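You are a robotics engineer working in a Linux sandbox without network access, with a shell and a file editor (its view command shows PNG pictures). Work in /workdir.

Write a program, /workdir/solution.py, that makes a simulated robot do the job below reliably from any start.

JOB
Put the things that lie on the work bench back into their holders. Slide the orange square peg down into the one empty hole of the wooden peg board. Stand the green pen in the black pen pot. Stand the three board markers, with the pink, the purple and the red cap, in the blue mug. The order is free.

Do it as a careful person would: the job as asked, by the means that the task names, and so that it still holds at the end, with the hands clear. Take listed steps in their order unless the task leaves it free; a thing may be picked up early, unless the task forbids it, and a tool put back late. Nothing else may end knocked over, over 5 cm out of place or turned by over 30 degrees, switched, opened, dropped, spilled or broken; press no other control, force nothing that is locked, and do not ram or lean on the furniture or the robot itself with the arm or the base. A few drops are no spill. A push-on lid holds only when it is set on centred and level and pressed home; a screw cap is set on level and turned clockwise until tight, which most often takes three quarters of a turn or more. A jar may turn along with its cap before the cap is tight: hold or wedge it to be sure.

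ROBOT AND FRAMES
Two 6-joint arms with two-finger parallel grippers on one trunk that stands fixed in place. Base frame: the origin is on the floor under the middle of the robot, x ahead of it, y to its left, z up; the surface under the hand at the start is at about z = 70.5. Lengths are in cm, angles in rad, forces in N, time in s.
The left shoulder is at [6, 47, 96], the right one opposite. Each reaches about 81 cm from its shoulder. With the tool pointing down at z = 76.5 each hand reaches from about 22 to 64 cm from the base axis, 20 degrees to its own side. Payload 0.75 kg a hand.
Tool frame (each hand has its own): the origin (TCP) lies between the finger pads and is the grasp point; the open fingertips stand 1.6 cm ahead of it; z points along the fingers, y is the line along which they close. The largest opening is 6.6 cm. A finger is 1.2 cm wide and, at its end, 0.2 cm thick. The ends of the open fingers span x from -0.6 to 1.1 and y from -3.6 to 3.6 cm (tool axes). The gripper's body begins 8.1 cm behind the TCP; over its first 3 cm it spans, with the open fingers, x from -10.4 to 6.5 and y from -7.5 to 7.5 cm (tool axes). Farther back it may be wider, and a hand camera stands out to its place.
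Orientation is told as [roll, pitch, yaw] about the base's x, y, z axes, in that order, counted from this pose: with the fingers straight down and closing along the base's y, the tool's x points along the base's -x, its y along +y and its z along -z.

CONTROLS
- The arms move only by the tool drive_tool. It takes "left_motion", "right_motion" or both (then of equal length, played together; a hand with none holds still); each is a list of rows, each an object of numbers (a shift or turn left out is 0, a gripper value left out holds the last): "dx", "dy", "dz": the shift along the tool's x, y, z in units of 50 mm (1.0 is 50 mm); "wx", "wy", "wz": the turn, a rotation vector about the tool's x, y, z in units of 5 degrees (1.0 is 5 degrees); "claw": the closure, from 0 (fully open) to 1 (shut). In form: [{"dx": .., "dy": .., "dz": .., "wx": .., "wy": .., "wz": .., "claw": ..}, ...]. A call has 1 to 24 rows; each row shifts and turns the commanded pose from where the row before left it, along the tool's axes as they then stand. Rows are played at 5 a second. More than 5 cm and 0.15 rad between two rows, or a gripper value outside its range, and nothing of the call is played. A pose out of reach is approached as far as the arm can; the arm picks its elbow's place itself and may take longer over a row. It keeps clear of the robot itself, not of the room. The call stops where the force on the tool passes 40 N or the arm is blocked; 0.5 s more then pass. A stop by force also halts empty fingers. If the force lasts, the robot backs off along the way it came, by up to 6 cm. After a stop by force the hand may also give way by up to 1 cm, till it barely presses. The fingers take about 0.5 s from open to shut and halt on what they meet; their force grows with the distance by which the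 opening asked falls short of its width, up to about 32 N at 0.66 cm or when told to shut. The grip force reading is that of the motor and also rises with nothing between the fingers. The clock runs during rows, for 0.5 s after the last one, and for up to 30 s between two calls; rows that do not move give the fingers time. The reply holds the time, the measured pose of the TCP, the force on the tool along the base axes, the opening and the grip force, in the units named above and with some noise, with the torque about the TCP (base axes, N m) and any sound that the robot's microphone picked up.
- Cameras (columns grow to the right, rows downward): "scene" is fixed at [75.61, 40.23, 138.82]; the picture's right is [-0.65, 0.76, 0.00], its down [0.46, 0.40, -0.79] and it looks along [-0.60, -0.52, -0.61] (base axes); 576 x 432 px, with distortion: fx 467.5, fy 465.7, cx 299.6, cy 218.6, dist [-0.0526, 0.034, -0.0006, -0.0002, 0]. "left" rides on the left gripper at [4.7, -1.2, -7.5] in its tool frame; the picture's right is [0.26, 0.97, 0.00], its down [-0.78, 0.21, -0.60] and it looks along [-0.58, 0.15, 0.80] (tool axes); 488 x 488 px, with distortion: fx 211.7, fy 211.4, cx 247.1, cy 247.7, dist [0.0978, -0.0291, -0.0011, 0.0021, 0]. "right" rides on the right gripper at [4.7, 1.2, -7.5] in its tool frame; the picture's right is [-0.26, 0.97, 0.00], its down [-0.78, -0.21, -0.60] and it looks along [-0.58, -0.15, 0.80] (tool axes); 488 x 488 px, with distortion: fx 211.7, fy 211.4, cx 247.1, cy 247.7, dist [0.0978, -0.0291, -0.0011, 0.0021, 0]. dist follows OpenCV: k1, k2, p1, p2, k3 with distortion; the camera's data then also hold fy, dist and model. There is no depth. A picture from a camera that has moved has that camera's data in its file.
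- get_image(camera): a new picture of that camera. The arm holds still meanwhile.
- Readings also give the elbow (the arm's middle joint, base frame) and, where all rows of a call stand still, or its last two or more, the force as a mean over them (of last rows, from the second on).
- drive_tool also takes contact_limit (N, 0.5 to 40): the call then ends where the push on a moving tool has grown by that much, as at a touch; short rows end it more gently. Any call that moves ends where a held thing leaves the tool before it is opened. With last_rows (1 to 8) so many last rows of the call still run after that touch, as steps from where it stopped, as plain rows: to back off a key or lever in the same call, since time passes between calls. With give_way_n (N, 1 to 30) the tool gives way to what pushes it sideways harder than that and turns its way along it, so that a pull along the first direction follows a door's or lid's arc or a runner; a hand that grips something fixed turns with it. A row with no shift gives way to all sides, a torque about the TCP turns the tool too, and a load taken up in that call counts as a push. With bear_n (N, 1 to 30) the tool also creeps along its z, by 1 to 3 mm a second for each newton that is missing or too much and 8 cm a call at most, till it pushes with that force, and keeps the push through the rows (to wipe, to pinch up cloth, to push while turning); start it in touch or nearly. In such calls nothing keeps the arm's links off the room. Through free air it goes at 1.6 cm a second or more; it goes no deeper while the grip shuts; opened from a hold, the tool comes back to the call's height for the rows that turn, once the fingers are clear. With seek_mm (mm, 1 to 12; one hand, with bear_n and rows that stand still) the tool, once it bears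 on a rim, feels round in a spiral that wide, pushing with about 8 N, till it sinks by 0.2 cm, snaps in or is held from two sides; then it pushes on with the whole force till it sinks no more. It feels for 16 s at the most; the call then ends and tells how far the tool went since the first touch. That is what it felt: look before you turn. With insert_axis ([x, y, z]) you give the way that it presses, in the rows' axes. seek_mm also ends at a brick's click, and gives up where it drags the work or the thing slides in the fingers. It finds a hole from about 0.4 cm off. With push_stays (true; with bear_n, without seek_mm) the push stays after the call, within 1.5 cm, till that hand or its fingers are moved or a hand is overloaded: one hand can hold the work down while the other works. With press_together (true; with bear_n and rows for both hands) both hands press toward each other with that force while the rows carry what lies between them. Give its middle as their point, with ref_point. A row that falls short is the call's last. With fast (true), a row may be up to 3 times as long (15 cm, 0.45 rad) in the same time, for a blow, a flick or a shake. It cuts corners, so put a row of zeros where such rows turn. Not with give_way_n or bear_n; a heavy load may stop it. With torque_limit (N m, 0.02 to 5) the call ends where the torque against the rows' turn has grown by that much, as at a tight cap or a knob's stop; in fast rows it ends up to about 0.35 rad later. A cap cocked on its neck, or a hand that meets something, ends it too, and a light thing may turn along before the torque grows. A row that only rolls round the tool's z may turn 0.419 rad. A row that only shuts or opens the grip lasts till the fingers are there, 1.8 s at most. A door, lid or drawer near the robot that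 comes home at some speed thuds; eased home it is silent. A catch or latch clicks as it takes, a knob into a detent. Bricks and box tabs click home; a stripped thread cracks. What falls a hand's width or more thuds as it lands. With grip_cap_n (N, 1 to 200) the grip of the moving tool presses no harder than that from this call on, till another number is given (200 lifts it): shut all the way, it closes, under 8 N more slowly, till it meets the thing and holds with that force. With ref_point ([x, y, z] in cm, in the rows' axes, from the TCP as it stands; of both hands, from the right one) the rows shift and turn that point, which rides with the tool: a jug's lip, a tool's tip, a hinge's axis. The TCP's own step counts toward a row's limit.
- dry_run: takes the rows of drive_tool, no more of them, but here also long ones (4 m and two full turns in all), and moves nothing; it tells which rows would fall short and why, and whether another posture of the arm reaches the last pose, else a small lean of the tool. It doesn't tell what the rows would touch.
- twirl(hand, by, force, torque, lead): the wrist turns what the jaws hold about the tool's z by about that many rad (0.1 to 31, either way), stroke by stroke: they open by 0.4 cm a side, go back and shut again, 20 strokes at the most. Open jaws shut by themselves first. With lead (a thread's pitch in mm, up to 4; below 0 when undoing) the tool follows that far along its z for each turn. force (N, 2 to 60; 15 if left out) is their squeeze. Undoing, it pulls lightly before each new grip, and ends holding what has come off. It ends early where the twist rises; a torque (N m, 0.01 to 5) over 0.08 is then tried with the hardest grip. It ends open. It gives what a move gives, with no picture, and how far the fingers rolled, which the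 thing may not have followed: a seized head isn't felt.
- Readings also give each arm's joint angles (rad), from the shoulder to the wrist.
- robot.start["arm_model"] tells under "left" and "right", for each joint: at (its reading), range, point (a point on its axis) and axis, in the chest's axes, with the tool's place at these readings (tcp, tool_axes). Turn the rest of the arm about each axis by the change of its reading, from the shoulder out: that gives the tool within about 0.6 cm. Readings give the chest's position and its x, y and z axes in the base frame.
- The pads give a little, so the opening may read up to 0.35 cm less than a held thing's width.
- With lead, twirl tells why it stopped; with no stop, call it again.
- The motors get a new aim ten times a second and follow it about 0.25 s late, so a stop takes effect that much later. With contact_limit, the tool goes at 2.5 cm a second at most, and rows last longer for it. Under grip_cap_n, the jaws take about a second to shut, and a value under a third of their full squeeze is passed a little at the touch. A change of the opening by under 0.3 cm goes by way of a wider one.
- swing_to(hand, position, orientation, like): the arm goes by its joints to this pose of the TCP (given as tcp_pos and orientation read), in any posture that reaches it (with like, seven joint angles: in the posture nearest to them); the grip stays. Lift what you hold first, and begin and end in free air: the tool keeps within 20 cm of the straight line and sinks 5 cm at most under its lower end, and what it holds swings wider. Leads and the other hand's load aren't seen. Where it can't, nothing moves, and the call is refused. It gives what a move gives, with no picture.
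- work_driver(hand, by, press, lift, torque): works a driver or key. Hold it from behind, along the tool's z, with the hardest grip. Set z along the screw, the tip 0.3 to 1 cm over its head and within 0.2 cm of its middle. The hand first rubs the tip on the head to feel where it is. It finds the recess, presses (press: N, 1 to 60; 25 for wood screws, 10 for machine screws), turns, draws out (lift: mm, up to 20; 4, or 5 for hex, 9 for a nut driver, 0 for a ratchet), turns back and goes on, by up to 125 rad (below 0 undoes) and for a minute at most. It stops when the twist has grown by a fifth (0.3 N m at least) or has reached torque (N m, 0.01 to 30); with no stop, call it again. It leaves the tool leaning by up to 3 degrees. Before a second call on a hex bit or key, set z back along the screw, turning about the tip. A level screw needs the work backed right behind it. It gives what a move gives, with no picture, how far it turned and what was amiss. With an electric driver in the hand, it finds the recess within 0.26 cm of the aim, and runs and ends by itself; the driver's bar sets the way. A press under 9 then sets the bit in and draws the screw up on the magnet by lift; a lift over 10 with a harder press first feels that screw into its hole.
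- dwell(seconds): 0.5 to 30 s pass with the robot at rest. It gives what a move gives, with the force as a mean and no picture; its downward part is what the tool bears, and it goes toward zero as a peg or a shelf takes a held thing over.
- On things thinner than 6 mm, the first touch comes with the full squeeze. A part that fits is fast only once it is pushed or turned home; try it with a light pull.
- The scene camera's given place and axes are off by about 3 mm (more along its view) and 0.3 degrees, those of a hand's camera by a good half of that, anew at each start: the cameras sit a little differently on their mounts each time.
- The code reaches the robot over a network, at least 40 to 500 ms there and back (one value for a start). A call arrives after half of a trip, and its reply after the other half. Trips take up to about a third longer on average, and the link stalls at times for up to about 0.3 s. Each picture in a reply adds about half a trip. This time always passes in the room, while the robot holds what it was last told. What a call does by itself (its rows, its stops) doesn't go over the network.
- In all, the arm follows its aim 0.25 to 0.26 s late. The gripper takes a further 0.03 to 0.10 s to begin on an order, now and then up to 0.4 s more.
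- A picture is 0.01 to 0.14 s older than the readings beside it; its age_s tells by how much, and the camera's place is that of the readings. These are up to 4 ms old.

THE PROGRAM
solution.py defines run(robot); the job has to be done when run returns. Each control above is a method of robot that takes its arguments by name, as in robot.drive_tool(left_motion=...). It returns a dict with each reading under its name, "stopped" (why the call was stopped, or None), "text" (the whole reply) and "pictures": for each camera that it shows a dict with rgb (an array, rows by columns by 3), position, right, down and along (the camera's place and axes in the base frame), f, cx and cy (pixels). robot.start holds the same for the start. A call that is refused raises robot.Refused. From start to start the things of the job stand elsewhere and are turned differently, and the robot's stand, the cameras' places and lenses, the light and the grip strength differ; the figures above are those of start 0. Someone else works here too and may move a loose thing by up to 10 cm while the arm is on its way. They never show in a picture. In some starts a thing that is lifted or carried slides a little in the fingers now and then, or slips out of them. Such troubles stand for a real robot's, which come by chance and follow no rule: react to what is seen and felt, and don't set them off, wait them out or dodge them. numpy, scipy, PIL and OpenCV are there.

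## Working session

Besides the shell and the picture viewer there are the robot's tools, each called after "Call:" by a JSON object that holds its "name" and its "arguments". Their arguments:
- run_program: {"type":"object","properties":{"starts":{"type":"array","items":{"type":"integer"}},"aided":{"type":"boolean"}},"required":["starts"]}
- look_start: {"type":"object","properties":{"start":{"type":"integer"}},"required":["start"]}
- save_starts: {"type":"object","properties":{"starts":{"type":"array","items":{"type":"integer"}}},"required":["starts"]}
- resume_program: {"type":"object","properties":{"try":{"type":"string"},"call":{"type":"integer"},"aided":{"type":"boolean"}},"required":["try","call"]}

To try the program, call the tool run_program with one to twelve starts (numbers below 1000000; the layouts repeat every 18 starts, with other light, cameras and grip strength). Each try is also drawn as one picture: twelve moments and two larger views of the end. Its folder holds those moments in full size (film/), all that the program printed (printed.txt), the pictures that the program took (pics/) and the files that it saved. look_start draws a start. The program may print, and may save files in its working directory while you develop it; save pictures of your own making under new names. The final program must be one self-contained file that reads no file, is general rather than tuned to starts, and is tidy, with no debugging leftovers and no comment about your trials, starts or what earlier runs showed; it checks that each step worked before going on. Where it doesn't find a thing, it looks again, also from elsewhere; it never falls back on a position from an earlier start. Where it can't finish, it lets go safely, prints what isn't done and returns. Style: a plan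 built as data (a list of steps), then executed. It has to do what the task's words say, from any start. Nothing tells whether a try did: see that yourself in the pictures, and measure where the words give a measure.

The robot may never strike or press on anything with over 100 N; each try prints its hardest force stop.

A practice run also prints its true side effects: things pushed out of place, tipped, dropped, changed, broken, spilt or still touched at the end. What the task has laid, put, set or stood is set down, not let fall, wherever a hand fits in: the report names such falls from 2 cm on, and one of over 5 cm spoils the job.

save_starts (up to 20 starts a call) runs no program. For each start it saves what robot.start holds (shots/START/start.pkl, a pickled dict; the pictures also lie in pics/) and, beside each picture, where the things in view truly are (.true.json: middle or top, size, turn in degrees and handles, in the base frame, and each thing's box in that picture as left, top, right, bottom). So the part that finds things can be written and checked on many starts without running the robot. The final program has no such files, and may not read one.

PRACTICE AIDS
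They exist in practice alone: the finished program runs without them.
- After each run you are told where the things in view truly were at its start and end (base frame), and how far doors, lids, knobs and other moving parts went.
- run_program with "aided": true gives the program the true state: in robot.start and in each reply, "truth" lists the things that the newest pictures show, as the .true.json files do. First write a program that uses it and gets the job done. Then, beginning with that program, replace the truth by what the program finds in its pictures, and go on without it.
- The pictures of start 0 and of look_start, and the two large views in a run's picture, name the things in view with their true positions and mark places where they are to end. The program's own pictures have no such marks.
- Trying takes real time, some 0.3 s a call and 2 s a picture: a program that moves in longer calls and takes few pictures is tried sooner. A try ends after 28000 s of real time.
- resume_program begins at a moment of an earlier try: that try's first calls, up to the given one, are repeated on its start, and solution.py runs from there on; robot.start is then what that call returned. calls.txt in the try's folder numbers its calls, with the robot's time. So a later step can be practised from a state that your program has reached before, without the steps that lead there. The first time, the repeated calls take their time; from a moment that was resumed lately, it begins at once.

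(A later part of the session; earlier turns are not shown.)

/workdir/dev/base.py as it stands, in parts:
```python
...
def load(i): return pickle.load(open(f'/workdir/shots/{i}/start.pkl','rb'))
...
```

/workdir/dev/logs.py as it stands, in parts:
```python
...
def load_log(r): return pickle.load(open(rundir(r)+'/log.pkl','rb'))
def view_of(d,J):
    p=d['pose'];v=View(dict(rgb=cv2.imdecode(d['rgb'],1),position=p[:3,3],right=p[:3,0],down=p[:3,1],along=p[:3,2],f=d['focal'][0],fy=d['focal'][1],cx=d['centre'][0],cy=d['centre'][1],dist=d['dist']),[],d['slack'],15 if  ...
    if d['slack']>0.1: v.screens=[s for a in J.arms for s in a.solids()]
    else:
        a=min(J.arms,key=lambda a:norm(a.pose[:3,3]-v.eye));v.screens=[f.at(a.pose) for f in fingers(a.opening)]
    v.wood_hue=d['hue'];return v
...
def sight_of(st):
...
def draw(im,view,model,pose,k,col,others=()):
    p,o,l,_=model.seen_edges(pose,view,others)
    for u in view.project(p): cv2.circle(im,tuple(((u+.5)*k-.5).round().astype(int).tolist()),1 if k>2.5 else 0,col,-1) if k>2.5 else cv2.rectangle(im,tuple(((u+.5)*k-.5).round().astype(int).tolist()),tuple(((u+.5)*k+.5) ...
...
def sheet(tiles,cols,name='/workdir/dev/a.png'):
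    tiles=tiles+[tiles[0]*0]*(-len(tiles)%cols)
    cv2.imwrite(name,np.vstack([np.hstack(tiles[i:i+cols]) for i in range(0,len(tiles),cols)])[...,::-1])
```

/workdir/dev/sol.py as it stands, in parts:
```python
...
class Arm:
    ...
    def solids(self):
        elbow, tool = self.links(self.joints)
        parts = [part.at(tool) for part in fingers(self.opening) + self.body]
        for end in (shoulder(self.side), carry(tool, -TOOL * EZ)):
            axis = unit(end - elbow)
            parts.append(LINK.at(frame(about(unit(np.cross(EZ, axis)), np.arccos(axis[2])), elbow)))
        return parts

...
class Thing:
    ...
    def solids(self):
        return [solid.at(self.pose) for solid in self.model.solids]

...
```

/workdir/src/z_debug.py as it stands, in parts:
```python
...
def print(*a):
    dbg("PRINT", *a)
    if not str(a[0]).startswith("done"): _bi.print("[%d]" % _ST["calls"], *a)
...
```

Call:
{"name": "run_program", "arguments": {"starts": [21,22,23,24,25,26,28,29], "aided": true}}

```text
start 21: the program ran to its end; ended at 613 s after 253 calls; force stops 0; side effects: none; picture: runs/012_start21/film.png
truly, at the start (base frame, cm): square peg middle [31.3, 6.6, 74.2], turned 106.0 degrees; left peg hole top [52.0, 1.5, 71.3], turned -90.0 degrees; pen middle [26.4, 31.6, 71.0], turned -152.0 degrees; pen pot middle [47.8, 12.4, 75.4], turned -169.0 degrees; board marker middle [31.9, -15.1, 71.4], turned -90.0 degrees; mug middle [42.3, -28.7, 75.2], turned 77.0 degrees; board marker middle [29.6, 0.9, 71.4], turned -90.0 degrees; board marker middle [38.6, -1.1, 71.4], turned -90.0 degrees; marker cap middle [37.8, -15.1, 71.4], turned -90.0 degrees; square peg middle [52.0, -9.5, 75.0], turned -90.0 degrees; square peg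 middle [52.0, -4.0, 75.0], turned -90.0 degrees; kitchen scale tare button middle [46.4, 31.5, 72.4], slid to -0.0 (shut 0.0, open 0.2); marker cap middle [44.5, -1.1, 71.4], turned -90.0 degrees; marker cap middle [35.5, 0.9, 71.4], turned -90.0 degrees; peg board middle [52.0, -4.0, 72.2], turned -90.0 degrees; kitchen scale middle [55.0, 37.0, 71.4], turned -90.0 degrees
truly, at the end (base frame, cm): square peg middle [51.8, 1.7, 75.0], turned -89.0 degrees; left peg hole top [51.9, 1.7, 71.3], turned -90.0 degrees; pen middle [47.5, 12.7, 76.8], turned -76.0 degrees; pen pot middle [47.8, 12.4, 75.4], turned -169.0 degrees; board marker middle [43.2, -32.5, 79.2], turned 28.0 degrees; mug middle [42.3, -28.7, 75.2], turned 77.0 degrees; board marker middle [40.3, -30.2, 77.4], turned -151.0 degrees; board marker middle [42.8, -28.9, 79.2], turned 15.0 degrees; marker cap middle [40.3, -30.2, 83.3], turned -151.0 degrees; kitchen scale tare button middle [46.4, 31.5, 72.4], slid to -0.0 (shut 0.0, open 0.2)
truly, parts that move: kitchen scale tare button slides from 0 (shut) to 2 (open) mm: -0 at the start, -0 to -0 on the way, -0 at the end
[120] trouble: no way to put down the purple marker as it is held
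[214] trouble: the fingers missed the green pen
cpu 127

start 22: the program ran to its end; ended at 587 s after 236 calls; force stops 0; side effects: none; picture: runs/012_start22/film.png
truly, at the start (base frame, cm): square peg middle [34.4, 13.0, 74.2], turned -73.0 degrees; left peg hole top [52.0, 1.5, 71.3], turned -90.0 degrees; pen middle [29.2, 13.7, 71.0], turned 105.0 degrees; pen pot middle [46.1, 14.7, 75.4], turned 63.0 degrees; board marker middle [31.9, -15.1, 71.4], turned -90.0 degrees; mug middle [52.3, -25.0, 75.2], turned -34.0 degrees; board marker middle [29.6, 0.9, 71.4], turned -90.0 degrees; board marker middle [38.6, -1.1, 71.4], turned -90.0 degrees; marker cap middle [37.8, -15.1, 71.4], turned -90.0 degrees; square peg middle [52.0, -9.5, 75.0], turned -90.0 degrees; marker cap middle [35.5, 0.9, 71.4], turned -90.0 degrees; square peg middle [52.0, -4.0, 75.0], turned -90.0 degrees; marker cap middle [44.5, -1.1, 71.4], turned -90.0 degrees; peg board middle [52.0, -4.0, 72.2], turned -90.0 degrees; kitchen scale tare button middle [46.4, 31.5, 72.4], slid to -0.0 (shut 0.0, open 0.2); kitchen scale middle [55.0, 37.0, 71.4], turned -90.0 degrees
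truly, at the end (base frame, cm): square peg middle [52.1, 1.4, 75.0], turned -90.0 degrees; left peg hole top [52.0, 1.5, 71.3], turned -90.0 degrees; pen middle [44.9, 12.5, 77.9], turned 79.0 degrees; pen pot middle [46.1, 14.7, 75.4], turned 63.0 degrees; board marker middle [52.0, -21.8, 79.2], turned 162.0 degrees; mug middle [52.3, -25.0, 75.2], turned -34.0 degrees; board marker middle [50.9, -25.7, 79.2], turned 107.0 degrees; board marker middle [49.0, -24.0, 79.2], turned 59.0 degrees
truly, parts that move: kitchen scale tare button slides from 0 (shut) to 2 (open) mm: -0 at the start, -0 to -0 on the way, -0 at the end
[194] trouble: the fingers missed the green pen
cpu 119

start 23: the program ran to its end; ended at 568 s after 223 calls; force stops 0; side effects: none; picture: runs/012_start23/film.png
truly, at the start (base frame, cm): square peg middle [41.6, 8.7, 74.2], turned 97.0 degrees; left peg hole top [52.0, 6.5, 71.3], turned -90.0 degrees; pen middle [29.7, 37.7, 71.0], turned -29.0 degrees; pen pot middle [39.6, 22.1, 75.4], turned 143.0 degrees; board marker middle [31.9, -10.1, 71.4], turned -90.0 degrees; mug middle [39.4, -21.5, 75.2], turned -175.0 degrees; board marker middle [29.6, 5.9, 71.4], turned -90.0 degrees; board marker middle [38.6, 3.9, 71.4], turned -90.0 degrees; marker cap middle [37.8, -10.1, 71.4], turned -90.0 degrees; square peg middle [52.0, -4.5, 75.0], turned -90.0 degrees; marker cap middle [35.5, 5.9, 71.4], turned -90.0 degrees; square peg middle [52.0, 1.0, 75.0], turned -90.0 degrees; marker cap middle [44.5, 3.9, 71.4], turned -90.0 degrees; peg board middle [52.0, 1.0, 72.2], turned -90.0 degrees; kitchen scale tare button middle [46.4, 36.5, 72.4], slid to -0.0 (shut 0.0, open 0.2); kitchen scale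 middle [55.0, 42.0, 71.4], turned -90.0 degrees
truly, at the end (base frame, cm): square peg middle [52.0, 6.6, 75.0], turned -1.0 degrees; left peg hole top [52.0, 6.5, 71.3], turned -90.0 degrees; pen middle [37.9, 20.4, 77.7], turned -132.0 degrees; pen pot middle [39.6, 22.1, 75.4], turned 143.0 degrees; board marker middle [40.0, -19.2, 79.2], turned -151.0 degrees; mug middle [39.4, -21.5, 75.2], turned -175.0 degrees; board marker middle [43.1, -21.6, 79.2], turned -169.0 degrees; board marker middle [40.6, -22.9, 79.2], turned 164.0 degrees
truly, parts that move: kitchen scale tare button slides from 0 (shut) to 2 (open) mm: -0 at the start, -0 to -0 on the way, -0 at the end
cpu 115

start 24: the program ran to its end; ended at 622 s after 240 calls; force stops 0; side effects: none; picture: runs/012_start24/film.png
truly, at the start (base frame, cm): square peg middle [45.0, -10.5, 74.2], turned -70.0 degrees; left peg hole top [52.0, 1.5, 71.3], turned -90.0 degrees; pen middle [25.7, 15.2, 71.0], turned 27.0 degrees; pen pot middle [54.0, 14.0, 75.4], turned -144.0 degrees; board marker middle [31.9, -15.1, 71.4], turned -90.0 degrees; mug middle [46.5, -29.2, 75.2], turned -52.0 degrees; board marker middle [29.6, 0.9, 71.4], turned -90.0 degrees; board marker middle [38.6, -1.1, 71.4], turned -90.0 degrees; marker cap middle [37.8, -15.1, 71.4], turned -90.0 degrees; square peg middle [52.0, -9.5, 75.0], turned -90.0 degrees; marker cap middle [35.5, 0.9, 71.4], turned -90.0 degrees; square peg middle [52.0, -4.0, 75.0], turned -90.0 degrees; marker cap middle [44.5, -1.1, 71.4], turned -90.0 degrees; peg board middle [52.0, -4.0, 72.2], turned -90.0 degrees
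truly, at the end (base frame, cm): square peg middle [51.9, 1.5, 75.0], turned 1.0 degrees; left peg hole top [52.0, 1.5, 71.3], turned -90.0 degrees; pen middle [56.6, 13.8, 77.9], turned 2.0 degrees; pen pot middle [54.0, 14.0, 75.4], turned -144.0 degrees; board marker middle [47.9, -27.5, 79.2], turned 75.0 degrees; mug middle [46.5, -29.2, 75.2], turned -52.0 degrees; board marker middle [44.5, -29.3, 79.2], turned 177.0 degrees; board marker middle [44.5, -26.2, 79.2], turned 16.0 degrees
truly, parts that move: kitchen scale tare button slides from 0 (shut) to 2 (open) mm: -0 at the start, -0 to -0 on the way, -0 at the end; dial turns from 0 (shut) to 355 (open) degrees: 0 at the start, 0 to 0 on the way, 0 at the end
cpu 122

start 25: the program ran to its end; ended at 773 s after 261 calls; force stops 0; side effects: none; picture: runs/012_start25/film.png
truly, at the start (base frame, cm): square peg middle [35.1, 11.6, 74.2], turned 160.0 degrees; left peg hole top [52.0, 1.5, 71.3], turned -90.0 degrees; pen middle [27.0, 23.1, 71.0], turned -32.0 degrees; pen pot middle [43.6, 13.2, 75.4], turned -111.0 degrees; board marker middle [31.9, -15.1, 71.4], turned -90.0 degrees; mug middle [50.1, -23.1, 75.2], turned 149.0 degrees; board marker middle [29.6, 0.9, 71.4], turned -90.0 degrees; board marker middle [38.6, -1.1, 71.4], turned -90.0 degrees; kitchen scale tare button middle [46.4, 31.5, 72.4], slid to -0.0 (shut 0.0, open 0.2); marker cap middle [35.5, 0.9, 71.4], turned -90.0 degrees; marker cap middle [37.8, -15.1, 71.4], turned -90.0 degrees; marker cap middle [44.5, -1.1, 71.4], turned -90.0 degrees; kitchen scale middle [55.0, 37.0, 71.4], turned -90.0 degrees; square peg middle [52.0, -4.0, 75.0], turned -90.0 degrees; square peg middle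 [52.0, -9.5, 75.0], turned -90.0 degrees; peg board middle [52.0, -4.0, 72.2], turned -90.0 degrees
truly, at the end (base frame, cm): square peg middle [51.6, 1.8, 75.0], turned 1.0 degrees; left peg hole top [51.8, 1.7, 71.3], turned -89.0 degrees; pen middle [41.6, 11.9, 77.7], turned -130.0 degrees; pen pot middle [43.6, 13.2, 75.4], turned -111.0 degrees; board marker middle [51.0, -21.6, 79.1], turned 148.0 degrees; mug middle [50.1, -23.1, 75.2], turned 149.0 degrees; board marker middle [52.8, -22.2, 78.8], turned 88.0 degrees; board marker middle [38.6, -1.1, 71.4], turned -90.0 degrees; kitchen scale tare button middle [46.4, 31.5, 72.4], slid to -0.0 (shut 0.0, open 0.2)
truly, parts that move: kitchen scale tare button slides from 0 (shut) to 2 (open) mm: -0 at the start, -0 to -0 on the way, -0 at the end
[166] trouble: the red marker is not where it was
[171] trouble: the red marker is not where it was
[220] trouble: the red marker is not where it was
[225] trouble: the red marker is not where it was
[236] trouble: the red marker is not where it was
[241] trouble: the red marker is not where it was
[252] trouble: the red marker is not where it was
[257] trouble: the red marker is not where it was
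[261] NOT done: red marker into the blue mug
cpu 246

start 26: the program ran to its end; ended at 630 s after 233 calls; force stops 0; side effects: none; picture: runs/012_start26/film.png
truly, at the start (base frame, cm): square peg middle [45.8, 9.8, 74.2], turned -36.0 degrees; left peg hole top [52.0, 1.5, 71.3], turned -90.0 degrees; pen middle [33.2, 17.0, 71.0], turned 108.0 degrees; pen pot middle [53.6, 12.1, 75.4], turned -80.0 degrees; board marker middle [31.9, -15.1, 71.4], turned -90.0 degrees; mug middle [44.0, -24.1, 75.2], turned -178.0 degrees; board marker middle [29.6, 0.9, 71.4], turned -90.0 degrees; board marker middle [38.6, -1.1, 71.4], turned -90.0 degrees; marker cap middle [35.5, 0.9, 71.4], turned -90.0 degrees; marker cap middle [44.5, -1.1, 71.4], turned -90.0 degrees; square peg middle [52.0, -4.0, 75.0], turned -90.0 degrees; marker cap middle [37.8, -15.1, 71.4], turned -90.0 degrees; kitchen scale tare button middle [46.4, 31.5, 72.4], slid to -0.0 (shut 0.0, open 0.2); peg board middle [52.0, -4.0, 72.2], turned -90.0 degrees; square peg middle [52.0, -9.5, 75.0], turned -90.0 degrees
truly, at the end (base frame, cm): square peg middle [51.9, 1.6, 75.0], turned -90.0 degrees; left peg hole top [52.0, 1.5, 71.3], turned -90.0 degrees; pen middle [55.0, 9.9, 77.9], turned 128.0 degrees; pen pot middle [53.6, 12.1, 75.4], turned -80.0 degrees; board marker middle [45.2, -21.6, 79.2], turned -163.0 degrees; mug middle [44.0, -24.1, 75.2], turned -178.0 degrees; board marker middle [47.6, -24.9, 79.2], turned -167.0 degrees; board marker middle [44.0, -22.9, 78.8], turned 175.0 degrees
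truly, parts that move: kitchen scale tare button slides from 0 (shut) to 2 (open) mm: -0 at the start, -0 to -0 on the way, -0 at the end; dial turns from 0 (shut) to 355 (open) degrees: 0 at the start, 0 to 0 on the way, 0 at the end
cpu 125

start 28: the program ran to its end; ended at 542 s after 206 calls; force stops 0; side effects: none; picture: runs/012_start28/film.png
truly, at the start (base frame, cm): square peg middle [36.8, -10.2, 74.2], turned -139.0 degrees; left peg hole top [52.0, -3.5, 71.3], turned -90.0 degrees; pen middle [32.5, 29.0, 71.0], turned -128.0 degrees; pen pot middle [50.3, 7.3, 75.4], turned -69.0 degrees; board marker middle [31.9, -20.1, 71.4], turned -90.0 degrees; mug middle [40.9, -36.1, 75.2], turned -137.0 degrees; board marker middle [29.6, -4.1, 71.4], turned -90.0 degrees; board marker middle [38.6, -6.1, 71.4], turned -90.0 degrees; marker cap middle [35.5, -4.1, 71.4], turned -90.0 degrees; kitchen scale tare button middle [46.4, 26.5, 72.4], slid to -0.0 (shut 0.0, open 0.2); marker cap middle [44.5, -6.1, 71.4], turned -90.0 degrees; square peg middle [52.0, -9.0, 75.0], turned -90.0 degrees; peg board middle [52.0, -9.0, 72.2], turned -90.0 degrees; marker cap middle [37.8, -20.1, 71.4], turned -90.0 degrees; square peg middle [52.0, -14.5, 75.0], turned -90.0 degrees; kitchen scale middle [55.0, 32.0, 71.4], turned -90.0 degrees
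truly, at the end (base frame, cm): square peg middle [51.9, -3.5, 75.0], turned -91.0 degrees; left peg hole top [52.0, -3.5, 71.3], turned -90.0 degrees; pen middle [52.9, 7.3, 77.9], turned -170.0 degrees; pen pot middle [50.3, 7.3, 75.4], turned -69.0 degrees; board marker middle [42.7, -37.3, 79.2], turned 19.0 degrees; mug middle [40.9, -36.1, 75.2], turned -137.0 degrees; board marker middle [43.8, -35.6, 78.5], turned 108.0 degrees; board marker middle [40.5, -34.9, 79.2], turned 40.0 degrees; kitchen scale tare button middle [46.4, 26.5, 72.4], slid to -0.0 (shut 0.0, open 0.2)
truly, parts that move: kitchen scale tare button slides from 0 (shut) to 2 (open) mm: -0 at the start, -0 to -0 on the way, -0 at the end; dial turns from 0 (shut) to 355 (open) degrees: 0 at the start, 0 to 0 on the way, 0 at the end
[172] trouble: the green pen is not where it was
cpu 135

start 29: the program ran to its end; ended at 569 s after 219 calls; force stops 0; side effects: none; picture: runs/012_start29/film.png
truly, at the start (base frame, cm): square peg middle [37.2, -12.4, 74.2], turned 78.0 degrees; left peg hole top [52.0, -3.5, 71.3], turned -90.0 degrees; pen middle [32.0, 8.7, 71.0], turned 158.0 degrees; pen pot middle [53.5, 12.2, 75.4], turned -54.0 degrees; board marker middle [31.9, -20.1, 71.4], turned -90.0 degrees; mug middle [41.8, -33.0, 75.2], turned -94.0 degrees; board marker middle [29.6, -4.1, 71.4], turned -90.0 degrees; board marker middle [38.6, -6.1, 71.4], turned -90.0 degrees; marker cap middle [37.8, -20.1, 71.4], turned -90.0 degrees; marker cap middle [35.5, -4.1, 71.4], turned -90.0 degrees; square peg middle [52.0, -14.5, 75.0], turned -90.0 degrees; square peg middle [52.0, -9.0, 75.0], turned -90.0 degrees; marker cap middle [44.5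, -6.1, 71.4], turned -90.0 degrees; kitchen scale tare button middle [46.4, 26.5, 72.4], slid to -0.0 (shut 0.0, open 0.2); peg board middle [52.0, -9.0, 72.2], turned -90.0 degrees
truly, at the end (base frame, cm): square peg middle [51.9, -3.6, 75.0], turned 90.0 degrees; left peg hole top [52.0, -3.5, 71.3], turned -90.0 degrees; pen middle [56.2, 12.3, 77.9], turned 180.0 degrees; pen pot middle [53.5, 12.2, 75.4], turned -54.0 degrees; board marker middle [43.3, -33.3, 79.2], turned 29.0 degrees; mug middle [41.8, -33.0, 75.2], turned -94.0 degrees; board marker middle [42.0, -29.2, 79.2], turned 61.0 degrees; board marker middle [40.2, -31.3, 79.2], turned 134.0 degrees; kitchen scale tare button middle [46.4, 26.5, 72.4], slid to -0.0 (shut 0.0, open 0.2)
truly, parts that move: kitchen scale tare button slides from 0 (shut) to 2 (open) mm: -0 at the start, -0 to -0 on the way, -0 at the end; dial turns from 0 (shut) to 355 (open) degrees: 0 at the start, 0 to 0 on the way, 0 at the end
[184] trouble: the fingers missed the green pen
cpu 129
```

```bash
cd /workdir; grep -E "TAKE|look#|RAISE" runs/012_start25/log.txt | sed -n '22,36p' | cut -c1-200; for s in 21 22 29; do echo --- $s; grep -A12 -m1 "TAKE green" runs/012_start$s/log.txt | cut -c1-150; done
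```

```text
[138 380.8] look#18 3.6s peg board unseen; green pen unseen; red marker unseen; HOLD purple marker d[-0.03 -0.09  0.01] [ 0.  -0.4  0.1]
[141 390.5] look#19 3.8s peg board unseen; green pen unseen; red marker unseen; HOLD purple marker d[0.05 0.02 0.04] [-0.  -0.  -0.2]
[151 412.0] look#20 2.7s peg board unseen; green pen unseen; red marker unseen; HOLD purple marker d[-0.05 -0.    0.06] [ 0.  -0.3 -0.1]
[156 424.0] look#21 7.1s peg board unseen; green pen unseen; pink marker moved [-1.81  0.24  0.1 ]; purple marker moved [-0.49  2.48 -0.75]; red marker unseen
[157 424.0] look#22 1.8s peg board unseen; green pen unseen; red marker unseen
[160 444.1] look#23 1.9s peg board unseen; green pen unseen; red marker moved [  0.62 -46.36   0.  ]
[160 444.1] TAKE red marker right end+1 d-5.4 a72 f+1 cost0.4 at[ 38.45 -51.77  72.33] q[-0.36  0.53  2.21  0.68  0.49 -2.25]
[166 463.5] look#24 9.1s peg board unseen; green pen unseen; red marker unseen
[166 463.5] RAISE the red marker is not where it was
[167 463.5] look#25 1.9s peg board unseen; green pen unseen
[167 463.5] TAKE red marker right end+1 d-5.4 a72 f+1 cost0.4 at[ 38.41 -51.73  72.33] q[-0.36  0.53  2.21  0.69  0.49 -2.25]
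[171 480.4] look#26 8.3s peg board unseen; green pen unseen; red marker unseen
[171 480.4] RAISE the red marker is not where it was
[172 480.4] look#27 1.8s peg board unseen; green pen unseen
[176 505.9] look#28 1.7s peg board unseen; green pen unseen
--- 21
[200 473.4] TAKE green pen left end-1 d5.1 a80 f+1 cost1.9 at[30.58 34.76 72.3 ] q[ 0.39  0.45  2.33  0.28  0.43 -2.43]
[207 505.4]   calib left 9 s1.009 pred 0.22/0.27 res 0.11/0.25
[208 505.4] look#27 1.0s 
[211 513.8]     nudge mm [ 1.1 -0.7  5. ] -> [ 0.7 -0.3  0. ]
[214 518.3] RAISE the fingers missed the green pen
[214 518.3] PRINT trouble: the fingers missed the green pen
[216 521.1] look#28 2.5s green pen unseen
[219 533.6] look#29 0.8s green pen moved [-0.04  7.46  0.  ]
[219 533.6] TAKE green pen left end-1 d5.1 a80 f+1 cost2.0 at[30.85 42.04 72.3 ] q[ 0.14  0.43  2.39  0.2   0.43 -2.67]
[223 547.1]   calib left 10 s1.010 pred 0.17/0.12 res 0.11/0.12
[224 547.1] look#30 0.8s 
[226 552.5]     nudge mm [-1.5 -1.3 -0. ] -> [ 0.9  0.6 -0.2]
[228 556.5]     nudge mm [0.2 0.6 5.8] -> [-0.1 -0.6 -0.8]
--- 22
[172 424.7] TAKE green pen left end-1 d4.9 a90 f+1 cost1.5 at[30.45  8.42 72.22] q[ 1.02  0.75  1.64 -0.07  0.75  2.84]
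[178 452.3]   calib left 9 s1.004 pred 0.17/0.23 res 0.11/0.18
[179 452.3] look#25 1.0s 
[181 459.0]     nudge mm [-1.   1.6 -0.8] -> [-0.4  0.5 -0.3]
[183 462.9]     nudge mm [ 1.2 -1.9 -0.8] -> [ 1.4 -2.6  1.3]
[184 464.4]     nudge mm [ 1.4 -2.6  1.3] -> [ 2.1 -1.9  1.5]
[185 465.9]     nudge mm [ 2.1 -1.9  1.5] -> [-0.5  1.9 -0.6]
[186 467.3]     nudge mm [-0.5  1.9 -0.6] -> [-1.6  1.1 -0.8]
[187 469.0]     nudge mm [-1.6  1.1  4.2] -> [-1.7  1.8  1.4]
[188 470.4]     nudge mm [-1.7  1.8  1.4] -> [-0.7  0.6  1.5]
[189 471.9]     nudge mm [-0.7  0.6  1.5] -> [-0.4  0.3  1.6]
[190 473.4]     nudge mm [-0.4  0.3  1.6] -> [-0.3  0.3  1.7]
[194 478.8] RAISE the fingers missed the green pen
--- 29
[170 435.1] TAKE green pen left end-1 d4.9 a90 f+1 cost1.1 at[37.34  6.27 72.22] q[ 0.92  0.87  1.37 -0.01  0.89 -2.61]
[177 469.1]   calib left 5 s1.004 pred 1.37/4.62 res 1.36/4.51
[178 469.1] look#25 2.8s red marker unseen
[181 480.1]     nudge mm [ 0.7 -0.4  5.4] -> [ 0.2 -0.5 -0.3]
[184 485.1] RAISE the fingers missed the green pen
[184 485.1] PRINT trouble: the fingers missed the green pen
[186 488.0] look#26 2.3s green pen moved [-5.32  6.32  0.  ]; red marker unseen
[186 488.0] TAKE green pen left end-1 d4.9 a90 f+1 cost1.1 at[31.99 12.08 72.22] q[ 0.94  0.67  1.78 -0.01  0.68 -2.63]
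[189 497.1]   calib left 6 s1.004 pred 0.29/0.20 res 0.16/0.19
[190 497.1] look#27 2.6s red marker unseen
[193 507.7]     nudge mm [-0.  -1.1  6.6] -> [-0.6 -0.1 -0.8]
[196 513.5] took width 1.09
[196 513.5] aim left end-1 d4.8 a90 f+1 cost0.1 at[55.97 11.62 83.61] q[ 0.87  0.87  1.59 -2.06  0.99 -0.61]
```

```bash
cd /workdir && grep -A8 "RAISE the fingers" runs/012_start22/log.txt | cut -c1-150; cd dev; cat rs.sh; python replay.py 012_start25 | head -26 | cut -c1-200; python - <<'E'
from logs import *
L=load_log('012_start25');tiles=[]
for k in (0,23):
    e=L[k];J=sight_of(e['after']);v=view_of(e['views'][-1],J)
    im=cv2.resize(v.rgb.astype(np.uint8),None,fx=1.5,fy=1.5,interpolation=cv2.INTER_CUBIC)
    if k:
      for t in J.things.values(): draw(im,v,t.model,t.pose,1.5,(0,255,0) if t.fresh else (255,255,0),J.sight.solids(t))
    tiles.append(im)
sheet(tiles,2)
E
```

```text
[194 478.8] RAISE the fingers missed the green pen
[194 478.8] PRINT trouble: the fingers missed the green pen
[196 481.5] look#26 1.5s green pen moved [7.1  0.89 0.  ]
[196 481.5] TAKE green pen right end-1 d5.5 a64 f+1 cost3.2 at[35.95  8.39 72.32] q[ 1.01  1.07  1.02  0.37  0.66 -0.81]
[203 509.2]   calib right 13 s1.003 pred 0.14/0.05 res 0.09/0.05
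[204 509.2] look#27 1.1s 
[206 516.3]     nudge mm [ -1.3  -5.7 -13.8] -> [-0.3 -2.5 -6.5]
[207 518.0]     nudge mm [-0.3 -2.5 -6.5] -> [ 0.6 -0.  -0.6]
[209 521.9]     nudge mm [-1.6 -1.5  1.8] -> [-0.3  1.3  1.7]
#!/bin/bash
# compact replay of several runs
for r in "$@"; do echo $r; done | xargs -P2 -I{} sh -c 'python replay.py {} > r_{}.txt'
python - "$@" <<'PY'
import sys,re
for r in sys.argv[1:]:
    print('==',r);rows=[l.rstrip().split(' | ') for l in open('r_%s.txt'%r)];cols={}
    for i,row in enumerate(rows):
        for c in row:
            m=re.search(r'([a-z]+)([HS]?)(\??) (-?[\d.]+)(\*?) e(\S+)$',c);n,t,q,s,st,e=m.groups()
            if (t or q or float(e)>1.1 or float(s)<0.8) and float(s)!=0: cols.setdefault(n,[]).append('%d%s%s:%s/%s'%(i,t,q,s[2:] if s[0]=='0' else '99',e) if not(n=='peg' and t=='S' and not q) else '')
    print(' cpu %.0f'%sum(float(row[0].split()[2][:-1]) for row in rows))
    for n,v in cols.items(): print(' ',n,' '.join(x for x in v if x))
PY
 0 1 3.8s boar? 0.62* enan | mug 1.03* e0.4 | pot 0.91* e0.2 | peg? 0.00 enan | pen? 0.00 enan | pink 1.02* e0.3 | purp? 0.57* enan | red 0.70* e31.4
 1 2 13.5s boar 0.75 e0.3 | mug 1.01 e0.3 | pot 0.98 e0.2 | peg 0.96* e0.2 | pen? 0.65* enan | pink 1.03 e0.3 | purp 1.01* e0.3 | red 1.02* e0.3
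 2 2 9.1s boar 0.69* e0.3 | mug 1.02 e0.3 | pot 0.99 e0.2 | peg 0.74* e0.2 | pen? 1.01* enan | pink 1.02 e0.4 | purp 1.00 e0.3 | red 1.02 e0.3
 3 1 3.0s boar? 0.00* e0.3 | mug 1.02 e0.2 | pot? 0.00* e0.2 | peg? 0.73 e0.2 | pen? 0.00* enan | pink 1.02 e0.4 | purp 0.95 e0.3 | red 0.96 e0.4
 4 1 4.5s boar 0.73* enan | mug 1.03 e0.3 | pot 0.94 e0.1 | peg? 0.00 e0.2 | pen? 0.58* enan | pink 1.02 e0.4 | purp 0.91 e0.3 | red? 0.81* e0.4
 5 2 3.6s boar? 0.65* e0.2 | mug 1.02 e0.3 | pot 1.00 e0.2 | peg 0.82 e0.2 | pen 1.01* e0.3 | pink 1.02 e0.4 | purp 1.02 e0.3 | red 1.02 e0.3
 6 2 3.7s boar? 0.75* e0.2 | mug 1.02 e0.3 | pot 0.84 e0.3 | peg 0.96 e0.3 | pen 0.97 e0.6 | pink 1.02 e0.4 | purp 0.94 e0.3 | red 0.84* e35.9
 7 2 1.6s boar 0.83 e0.2 | mug 1.03 e0.3 | pot 0.89 e0.1 | pegH 0.90 e0.3 | pen 1.00 e0.3 | pink 1.00 e0.4 | purp 0.98 e0.3 | red 0.84 e35.7
 8 2 5.9s boar 0.81* e0.1 | mug 1.02 e0.3 | pot 0.89 e0.2 | pegH 0.89 e0.4 | pen 1.00 e0.3 | pink 1.02 e0.3 | purp 0.98 e0.3 | red 1.01* e0.3
 9 2 4.4s boar 0.81* e0.1 | mug 1.02 e0.3 | pot 0.90 e0.2 | pegH 0.88 e0.5 | pen 1.00 e0.3 | pink 1.02 e0.3 | purp 0.98 e0.3 | red 1.01 e0.3
10 2 1.7s boar 0.86 e0.1 | mug 1.03 e0.4 | pot 0.89 e0.2 | pegS 0.99 e0.3 | pen 1.00 e0.3 | pink 1.00 e0.3 | purp 0.98 e0.3 | red 1.02 e0.3
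11 1 2.1s boar? 0.70* e0.1 | mug 1.02 e0.3 | pot 0.88 e0.2 | pegS 0.95 e0.3 | pen 1.00 e0.3 | pink 1.02 e0.3 | purp 0.98 e0.3 | red 1.01 e0.3
12 2 4.0s boar? 0.69* e0.1 | mug 1.02 e0.3 | pot 0.96 e0.2 | pegS 0.00 e0.3 | pen? 0.00 e0.3 | pink 1.03 e0.2 | purp 0.92 e0.3 | red? 0.50* e0.3
13 2 4.4s boar? 0.65* e0.1 | mug 0.96 e0.4 | pot 0.97 e0.3 | pegS 0.00 e0.3 | pen 0.93 e0.3 | pinkH 0.99 e0.3 | purp 0.95 e0.3 | red? 0.72* e0.3
14 2 5.4s boar? 0.73* e0.1 | mug 0.90 e0.4 | pot 0.89 e0.1 | pegS 0.00 e0.3 | pen 0.84 e0.3 | pinkH 0.94 e0.3 | purp 0.95 e0.3 | red? 0.72* e0.3
15 2 5.7s boar? 0.92* e0.1 | mug 0.97 e0.4 | pot 0.98 e0.3 | pegS 0.00 e0.3 | pen 0.91 e0.4 | pinkS 0.93 e0.4 | purp 0.97 e0.3 | red? 0.73* e0.3
16 1 1.9s boar? 0.64* e0.1 | mug 1.03 e0.3 | pot 0.97 e0.2 | pegS 0.00 e0.3 | pen? 0.00 e0.4 | pinkS 0.92 e0.3 | purp 0.96 e0.3 | red? 0.72* e0.3
17 2 3.0s boar 0.75* e0.2 | mug 1.03 e0.4 | pot 0.97 e0.2 | pegS 0.00 e0.3 | pen? 0.00 e0.4 | pinkS 0.00 e0.4 | purp 0.94 e0.3 | red 0.97 e0.3
18 2 3.9s boar? 0.66* e0.2 | mug 0.91 e0.5 | pot 0.96 e0.2 | pegS 0.00 e0.3 | pen? 0.00 e0.4 | pinkS 0.86 e0.4 | purpH 0.91 e0.4 | red? 0.53* e0.3
19 2 4.7s boar? 0.68* e0.2 | mug 0.91 e0.5 | pot 0.96 e0.2 | pegS 0.00 e0.3 | pen? 0.00 e0.4 | pinkS 0.85 e0.3 | purpH 0.93 e0.4 | red? 0.58* e0.3
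20 2 3.3s boar? 0.65* e0.2 | mug 0.84 e0.4 | pot 0.97 e0.2 | pegS 0.00 e0.3 | pen? 0.00 e0.4 | pinkS 0.86 e0.4 | purpH 0.89 e0.5 | red? 0.49* e0.3
21 2 6.7s boar? 0.67* e0.2 | mug 0.93 e0.4 | pot 0.96 e0.2 | pegS 0.00 e0.3 | pen? 0.00 e0.4 | pinkS 0.77* e0.4 | purpS 0.93* e0.4 | red? 0.71* e0.3
22 1 1.9s boar? 0.65* e0.2 | mug 1.03 e0.3 | pot 0.96 e0.2 | pegS 0.00 e0.3 | pen? 0.00 e0.4 | pinkS 0.91 e0.3 | purpS 0.89 e0.3 | red? 0.70* e0.3
23 1 1.9s boar? 0.65* enan | mug 1.02 e0.3 | pot 0.96 e0.2 | pegS 0.00 e0.3 | pen? 0.00 e0.4 | pinkS 0.00 e0.3 | purpS 0.00 e0.3 | red 0.82* e30.2
24 2 9.7s boar? 0.66* enan | mug 0.97 e0.3 | pot 0.96 e0.2 | pegS 0.00 e0.3 | pen? 0.00 e0.4 | pinkS 0.00 e0.3 | purpS 0.00 e0.3 | red? 0.71* e30.2
25 1 2.2s boar? 0.65* enan | mug 1.02 e0.3 | pot 0.97 e0.2 | pegS 0.00 e0.3 | pen? 0.00 e0.4 | pinkS 0.00 e0.3 | purpS 0.00 e0.3 | red 0.71* e30.2Traceback (most recent call last):
  File "/workdir/dev/replay.py", line 47, in <module>
    replay(sys.argv[1],sh,max(sh[2]) if sh else 999)
    ~~~~~~^^^^^^^^^^^^^^^^^^^^^^^^^^^^^^^^^^^^^^^^^^
  File "/workdir/dev/replay.py", line 39, in replay
    print('%2d %d %.1fs'%(k,len(V),t0),' | '.join(out),flush=True);prev=J
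    ~~~~~^^^^^^^^^^^^^^^^^^^^^^^^^^^^^^^^^^^^^^^^^^^^^^^^^^^^^^^^^
BrokenPipeError: [Errno 32] Broken pipe
Exception ignored on flushing sys.stdout:
BrokenPipeError: [Errno 32] Broken pipe
```

View /workdir/dev/a.png

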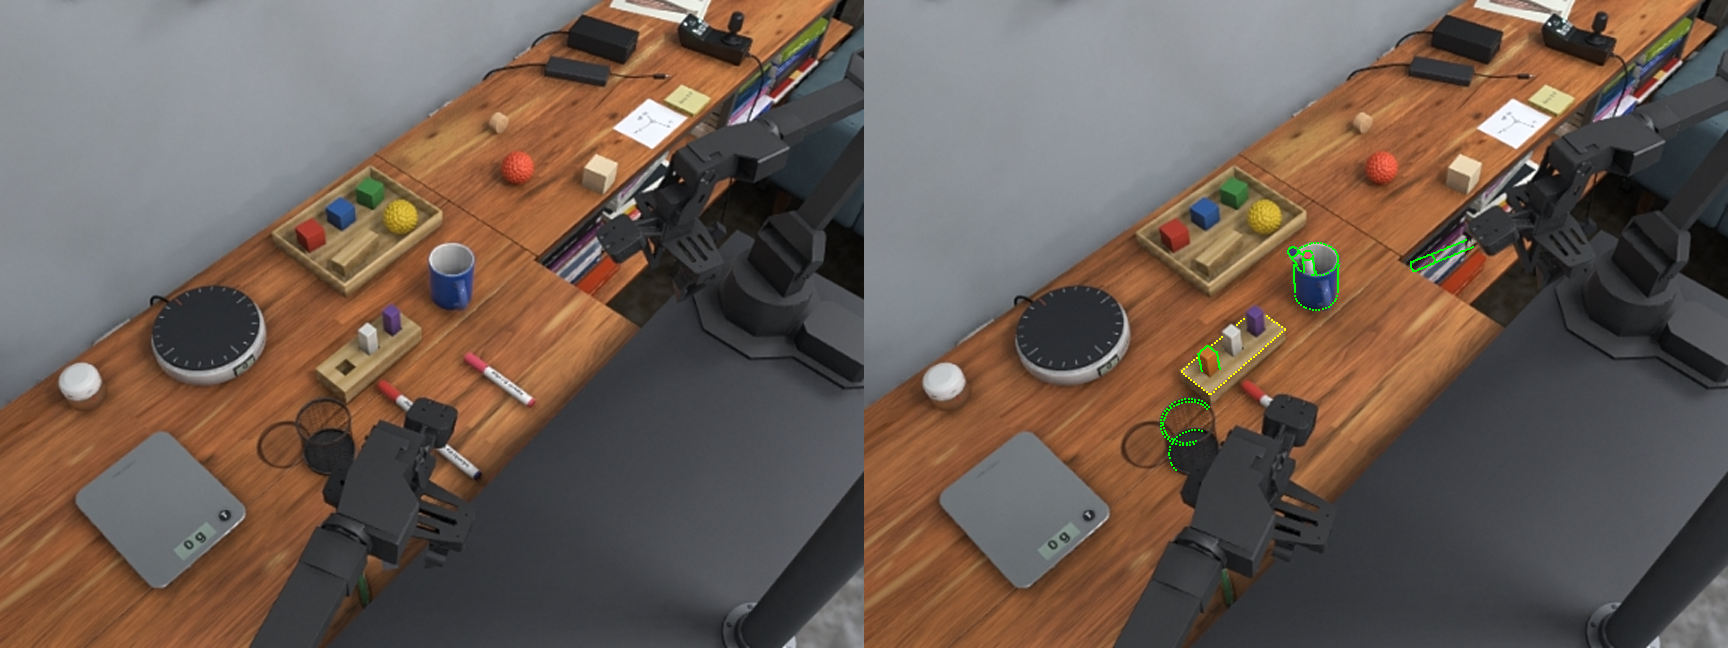

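```bash
cd /workdir && ls shots | tr '\n' ' '; cd dev; cat base.py | head -20; python - <<'E'
from logs import *
import glob
for d in sorted(glob.glob('../shots/*'),key=lambda d:int(d.split('/')[-1])):
    s=pickle.load(open(d+'/start.pkl','rb'));p=s['pictures']['scene'];print(d.split('/')[-1],np.array(p['position']).round(0),end='; ')
for r in sorted(glob.glob('../runs/01[12]*')):
    print(r[8:],load_log(r[8:])[0]['views'][0]['pose'][:3,3].round(0),end='; ')
E
```

```text
0 1 10 11 12 13 14 15 16 17 2 3 4 5 6 7 8 9 import numpy as np, cv2, pickle, json
from scipy.spatial.transform import Rotation as Rot
TZ=70.5
class Cam:
    def __init__(s,p):
        s.rgb=p['rgb']; s.p=np.array(p['position'],float)
        R=np.array([p['right'],p['down'],p['along']],float).T
        u,_,v=np.linalg.svd(R); s.R=u@v
        s.f=np.array([p['f'],p.get('fy',p['f'])]); s.c=np.array([p['cx'],p['cy']]); s.d=np.array(p.get('dist',[0]*5),float)
    def proj(s,P):
        Q=(np.asarray(P,float)-s.p)@s.R
        z=np.maximum(Q[...,2],1e-3); x=np.clip(Q[...,0]/z,-1.6,1.6); y=np.clip(Q[...,1]/z,-1.6,1.6)
        k1,k2,p1,p2,k3=s.d; r=x*x+y*y; rr=np.minimum(r,2.6); g=1+rr*(k1+rr*(k2+rr*k3))
        return np.stack([x*g+2*p1*x*y+p2*(r+2*x*x),y*g+p1*(r+2*y*y)+2*p2*x*y],-1)*s.f+s.c
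def load(i): return pickle.load(open(f'/workdir/shots/{i}/start.pkl','rb'))
def truth(i):
    out=[];seen=set()
    for c in ['scene','left','right']:
        for t in json.load(open(f'/workdir/shots/{i}/pics/000_{c}.true.json'))['things']:
            k=(t['name'],str(t.get('centre',t.get('top'))))
0 [ 76.  40. 139.]; 1 [ 77. -49. 145.]; 2 [ 80.  39. 157.]; 3 [ 86.  32. 151.]; 4 [ 58.  63. 134.]; 5 [ 82. -41. 143.]; 6 [ 57.  59. 137.]; 7 [ 63. -42. 159.]; 8 [ 74. -51. 140.]; 9 [ 75. -48. 153.]; 10 [ 73. -44. 162.]; 11 [ 80.  34. 143.]; 12 [ 75. -40. 156.]; 13 [ 89.  18. 152.]; 14 [ 65.  55. 144.]; 15 [ 41.  68. 143.]; 16 [ 91.  24. 154.]; 17 [ 86. -45. 142.]; 011_start14 [ 65.  55. 144.]; 011_start17 [ 86. -45. 142.]; 011_start18 [ 75.  35. 144.]; 011_start30 [ 86. -24. 156.]; 012_start21 [ 76. -37. 156.]; 012_start22 [ 69. -45. 157.]; 012_start23 [ 63.  63. 151.]; 012_start24 [ 65.  40. 154.]; 012_start25 [-15.  51. 188.]; 012_start26 [ 47.  78. 172.]; 012_start28 [ 82.  51. 144.]; 012_start29 [ 86.  36. 185.]; 
```

Call:
{"name": "save_starts", "arguments": {"starts": [100,101,102,103,104,105,106,107,108,109,110,111,112,113,114,115,116,117,118,119]}}

```text
shots/100: start.pkl, pics/000_scene.true.json, pics/000_right.true.json, pics/000_left.true.json
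shots/101: start.pkl, pics/000_scene.true.json, pics/000_right.true.json, pics/000_left.true.json
shots/102: start.pkl, pics/000_scene.true.json, pics/000_right.true.json, pics/000_left.true.json
shots/103: start.pkl, pics/000_scene.true.json, pics/000_right.true.json, pics/000_left.true.json
shots/104: start.pkl, pics/000_scene.true.json, pics/000_right.true.json, pics/000_left.true.json
shots/105: start.pkl, pics/000_scene.true.json, pics/000_right.true.json, pics/000_left.true.json
shots/106: start.pkl, pics/000_scene.true.json, pics/000_right.true.json, pics/000_left.true.json
shots/107: start.pkl, pics/000_scene.true.json, pics/000_right.true.json, pics/000_left.true.json
shots/108: start.pkl, pics/000_scene.true.json, pics/000_right.true.json, pics/000_left.true.json
shots/109: start.pkl, pics/000_scene.true.json, pics/000_right.true.json, pics/000_left.true.json
shots/110: start.pkl, pics/000_scene.true.json, pics/000_right.true.json, pics/000_left.true.json
shots/111: start.pkl, pics/000_scene.true.json, pics/000_right.true.json, pics/000_left.true.json
shots/112: start.pkl, pics/000_scene.true.json, pics/000_right.true.json, pics/000_left.true.json
shots/113: start.pkl, pics/000_scene.true.json, pics/000_right.true.json, pics/000_left.true.json
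shots/114: start.pkl, pics/000_scene.true.json, pics/000_right.true.json, pics/000_left.true.json
shots/115: start.pkl, pics/000_scene.true.json, pics/000_right.true.json, pics/000_left.true.json
shots/116: start.pkl, pics/000_scene.true.json, pics/000_right.true.json, pics/000_left.true.json
shots/117: start.pkl, pics/000_scene.true.json, pics/000_right.true.json, pics/000_left.true.json
shots/118: start.pkl, pics/000_scene.true.json, pics/000_right.true.json, pics/000_left.true.json
shots/119: start.pkl, pics/000_scene.true.json, pics/000_right.true.json, pics/000_left.true.json
```

Call:
{"name": "save_starts", "arguments": {"starts": [120,121,122,123,124,125,126,127,128,129,130,131,132,133,134,135,136,137,138,139]}}

```text
shots/120: start.pkl, pics/000_scene.true.json, pics/000_right.true.json, pics/000_left.true.json
shots/121: start.pkl, pics/000_scene.true.json, pics/000_right.true.json, pics/000_left.true.json
shots/122: start.pkl, pics/000_scene.true.json, pics/000_right.true.json, pics/000_left.true.json
shots/123: start.pkl, pics/000_scene.true.json, pics/000_right.true.json, pics/000_left.true.json
shots/124: start.pkl, pics/000_scene.true.json, pics/000_right.true.json, pics/000_left.true.json
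shots/125: start.pkl, pics/000_scene.true.json, pics/000_right.true.json, pics/000_left.true.json
shots/126: start.pkl, pics/000_scene.true.json, pics/000_right.true.json, pics/000_left.true.json
shots/127: start.pkl, pics/000_scene.true.json, pics/000_right.true.json, pics/000_left.true.json
shots/128: start.pkl, pics/000_scene.true.json, pics/000_right.true.json, pics/000_left.true.json
shots/129: start.pkl, pics/000_scene.true.json, pics/000_right.true.json, pics/000_left.true.json
shots/130: start.pkl, pics/000_scene.true.json, pics/000_right.true.json, pics/000_left.true.json
shots/131: start.pkl, pics/000_scene.true.json, pics/000_right.true.json, pics/000_left.true.json
shots/132: start.pkl, pics/000_scene.true.json, pics/000_right.true.json, pics/000_left.true.json
shots/133: start.pkl, pics/000_scene.true.json, pics/000_right.true.json, pics/000_left.true.json
shots/134: start.pkl, pics/000_scene.true.json, pics/000_right.true.json, pics/000_left.true.json
shots/135: start.pkl, pics/000_scene.true.json, pics/000_right.true.json, pics/000_left.true.json
shots/136: start.pkl, pics/000_scene.true.json, pics/000_right.true.json, pics/000_left.true.json
shots/137: start.pkl, pics/000_scene.true.json, pics/000_right.true.json, pics/000_left.true.json
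shots/138: start.pkl, pics/000_scene.true.json, pics/000_right.true.json, pics/000_left.true.json
shots/139: start.pkl, pics/000_scene.true.json, pics/000_right.true.json, pics/000_left.true.json
```

Call:
{"name": "save_starts", "arguments": {"starts": [140,141,142,143,144,145,146,147,148,149,150,151,152,153,154,155,156,157,158,25]}}

```text
shots/140: start.pkl, pics/000_scene.true.json, pics/000_right.true.json, pics/000_left.true.json
shots/141: start.pkl, pics/000_scene.true.json, pics/000_right.true.json, pics/000_left.true.json
shots/142: start.pkl, pics/000_scene.true.json, pics/000_right.true.json, pics/000_left.true.json
shots/143: start.pkl, pics/000_scene.true.json, pics/000_right.true.json, pics/000_left.true.json
shots/144: start.pkl, pics/000_scene.true.json, pics/000_right.true.json, pics/000_left.true.json
shots/145: start.pkl, pics/000_scene.true.json, pics/000_right.true.json, pics/000_left.true.json
shots/146: start.pkl, pics/000_scene.true.json, pics/000_right.true.json, pics/000_left.true.json
shots/147: start.pkl, pics/000_scene.true.json, pics/000_right.true.json, pics/000_left.true.json
shots/148: start.pkl, pics/000_scene.true.json, pics/000_right.true.json, pics/000_left.true.json
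shots/149: start.pkl, pics/000_scene.true.json, pics/000_right.true.json, pics/000_left.true.json
shots/150: start.pkl, pics/000_scene.true.json, pics/000_right.true.json, pics/000_left.true.json
shots/151: start.pkl, pics/000_scene.true.json, pics/000_right.true.json, pics/000_left.true.json
shots/152: start.pkl, pics/000_scene.true.json, pics/000_right.true.json, pics/000_left.true.json
shots/153: start.pkl, pics/000_scene.true.json, pics/000_right.true.json, pics/000_left.true.json
shots/154: start.pkl, pics/000_scene.true.json, pics/000_right.true.json, pics/000_left.true.json
shots/155: start.pkl, pics/000_scene.true.json, pics/000_right.true.json, pics/000_left.true.json
shots/156: start.pkl, pics/000_scene.true.json, pics/000_right.true.json, pics/000_left.true.json
shots/157: start.pkl, pics/000_scene.true.json, pics/000_right.true.json, pics/000_left.true.json
shots/158: start.pkl, pics/000_scene.true.json, pics/000_right.true.json, pics/000_left.true.json
shots/25: start.pkl, pics/000_scene.true.json, pics/000_right.true.json, pics/000_left.true.json
```

```bash
cd /workdir/dev; python - <<'E'
from logs import *
tiles=[];odd=[]
for i in list(range(100,159))+[25]:
    s=load(i);p=s['pictures']['scene'];e=np.array(p['position'])
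    print('%d:%d,%d,%d f%d'%(i,*e,p['f']),end='; ')
    if e[0]<45 or e[2]>168: odd.append(i)
print(odd)
for i in odd[:12]:
    im=load(i)['pictures']['scene']['rgb'].copy();im=cv2.resize(im,(448,336),interpolation=cv2.INTER_AREA);cv2.putText(im,str(i),(4,18),0,0.7,(255,255,0),2);tiles.append(im)
sheet(tiles,4)
E
```

```text
100:85,0,165 f542; 101:71,39,144 f446; 102:88,-5,157 f481; 103:75,28,156 f526; 104:81,68,175 f567; 105:85,30,149 f555; 106:75,57,143 f432; 107:88,-15,158 f567; 108:63,-39,153 f451; 109:68,41,149 f475; 110:82,-27,154 f460; 111:79,-31,156 f482; 112:81,-35,153 f405; 113:81,-31,150 f493; 114:87,12,154 f469; 115:71,-39,155 f419; 116:79,11,155 f465; 117:85,8,160 f567; 118:74,33,162 f487; 119:69,34,150 f437; 120:70,-42,156 f416; 121:89,37,139 f509; 122:75,48,144 f567; 123:84,-37,141 f440; 124:86,-38,148 f437; 125:67,49,155 f513; 126:83,-41,136 f517; 127:79,-46,144 f417; 128:88,2,157 f501; 129:68,-62,138 f448; 130:71,45,146 f551; 131:78,-14,161 f521; 132:76,57,181 f567; 133:81,-33,152 f423; 134:75,-26,155 f504; 135:78,-88,166 f567; 136:84,-79,176 f567; 137:78,-77,176 f567; 138:84,34,149 f448; 139:91,42,133 f503; 140:92,22,150 f561; 141:49,58,150 f422; 142:81,-46,145 f437; 143:61,64,144 f487; 144:56,59,129 f447; 145:78,35,146 f508; 146:82,46,148 f465; 147:82,-49,141 f473; 148:72,-59,142 f415; 149:84,-32,147 f503; 150:70,32,155 f487; 151:83,3,159 f567; 152:71,-41,150 f487; 153:-20,-51,141 f504; 154:80,-46,156 f471; 155:75,93,201 f567; 156:68,40,155 f410; 157:81,-43,147 f441; 158:76,-51,149 f399; 25:-14,50,187 f567; [104, 132, 136, 137, 153, 155, 25]
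```

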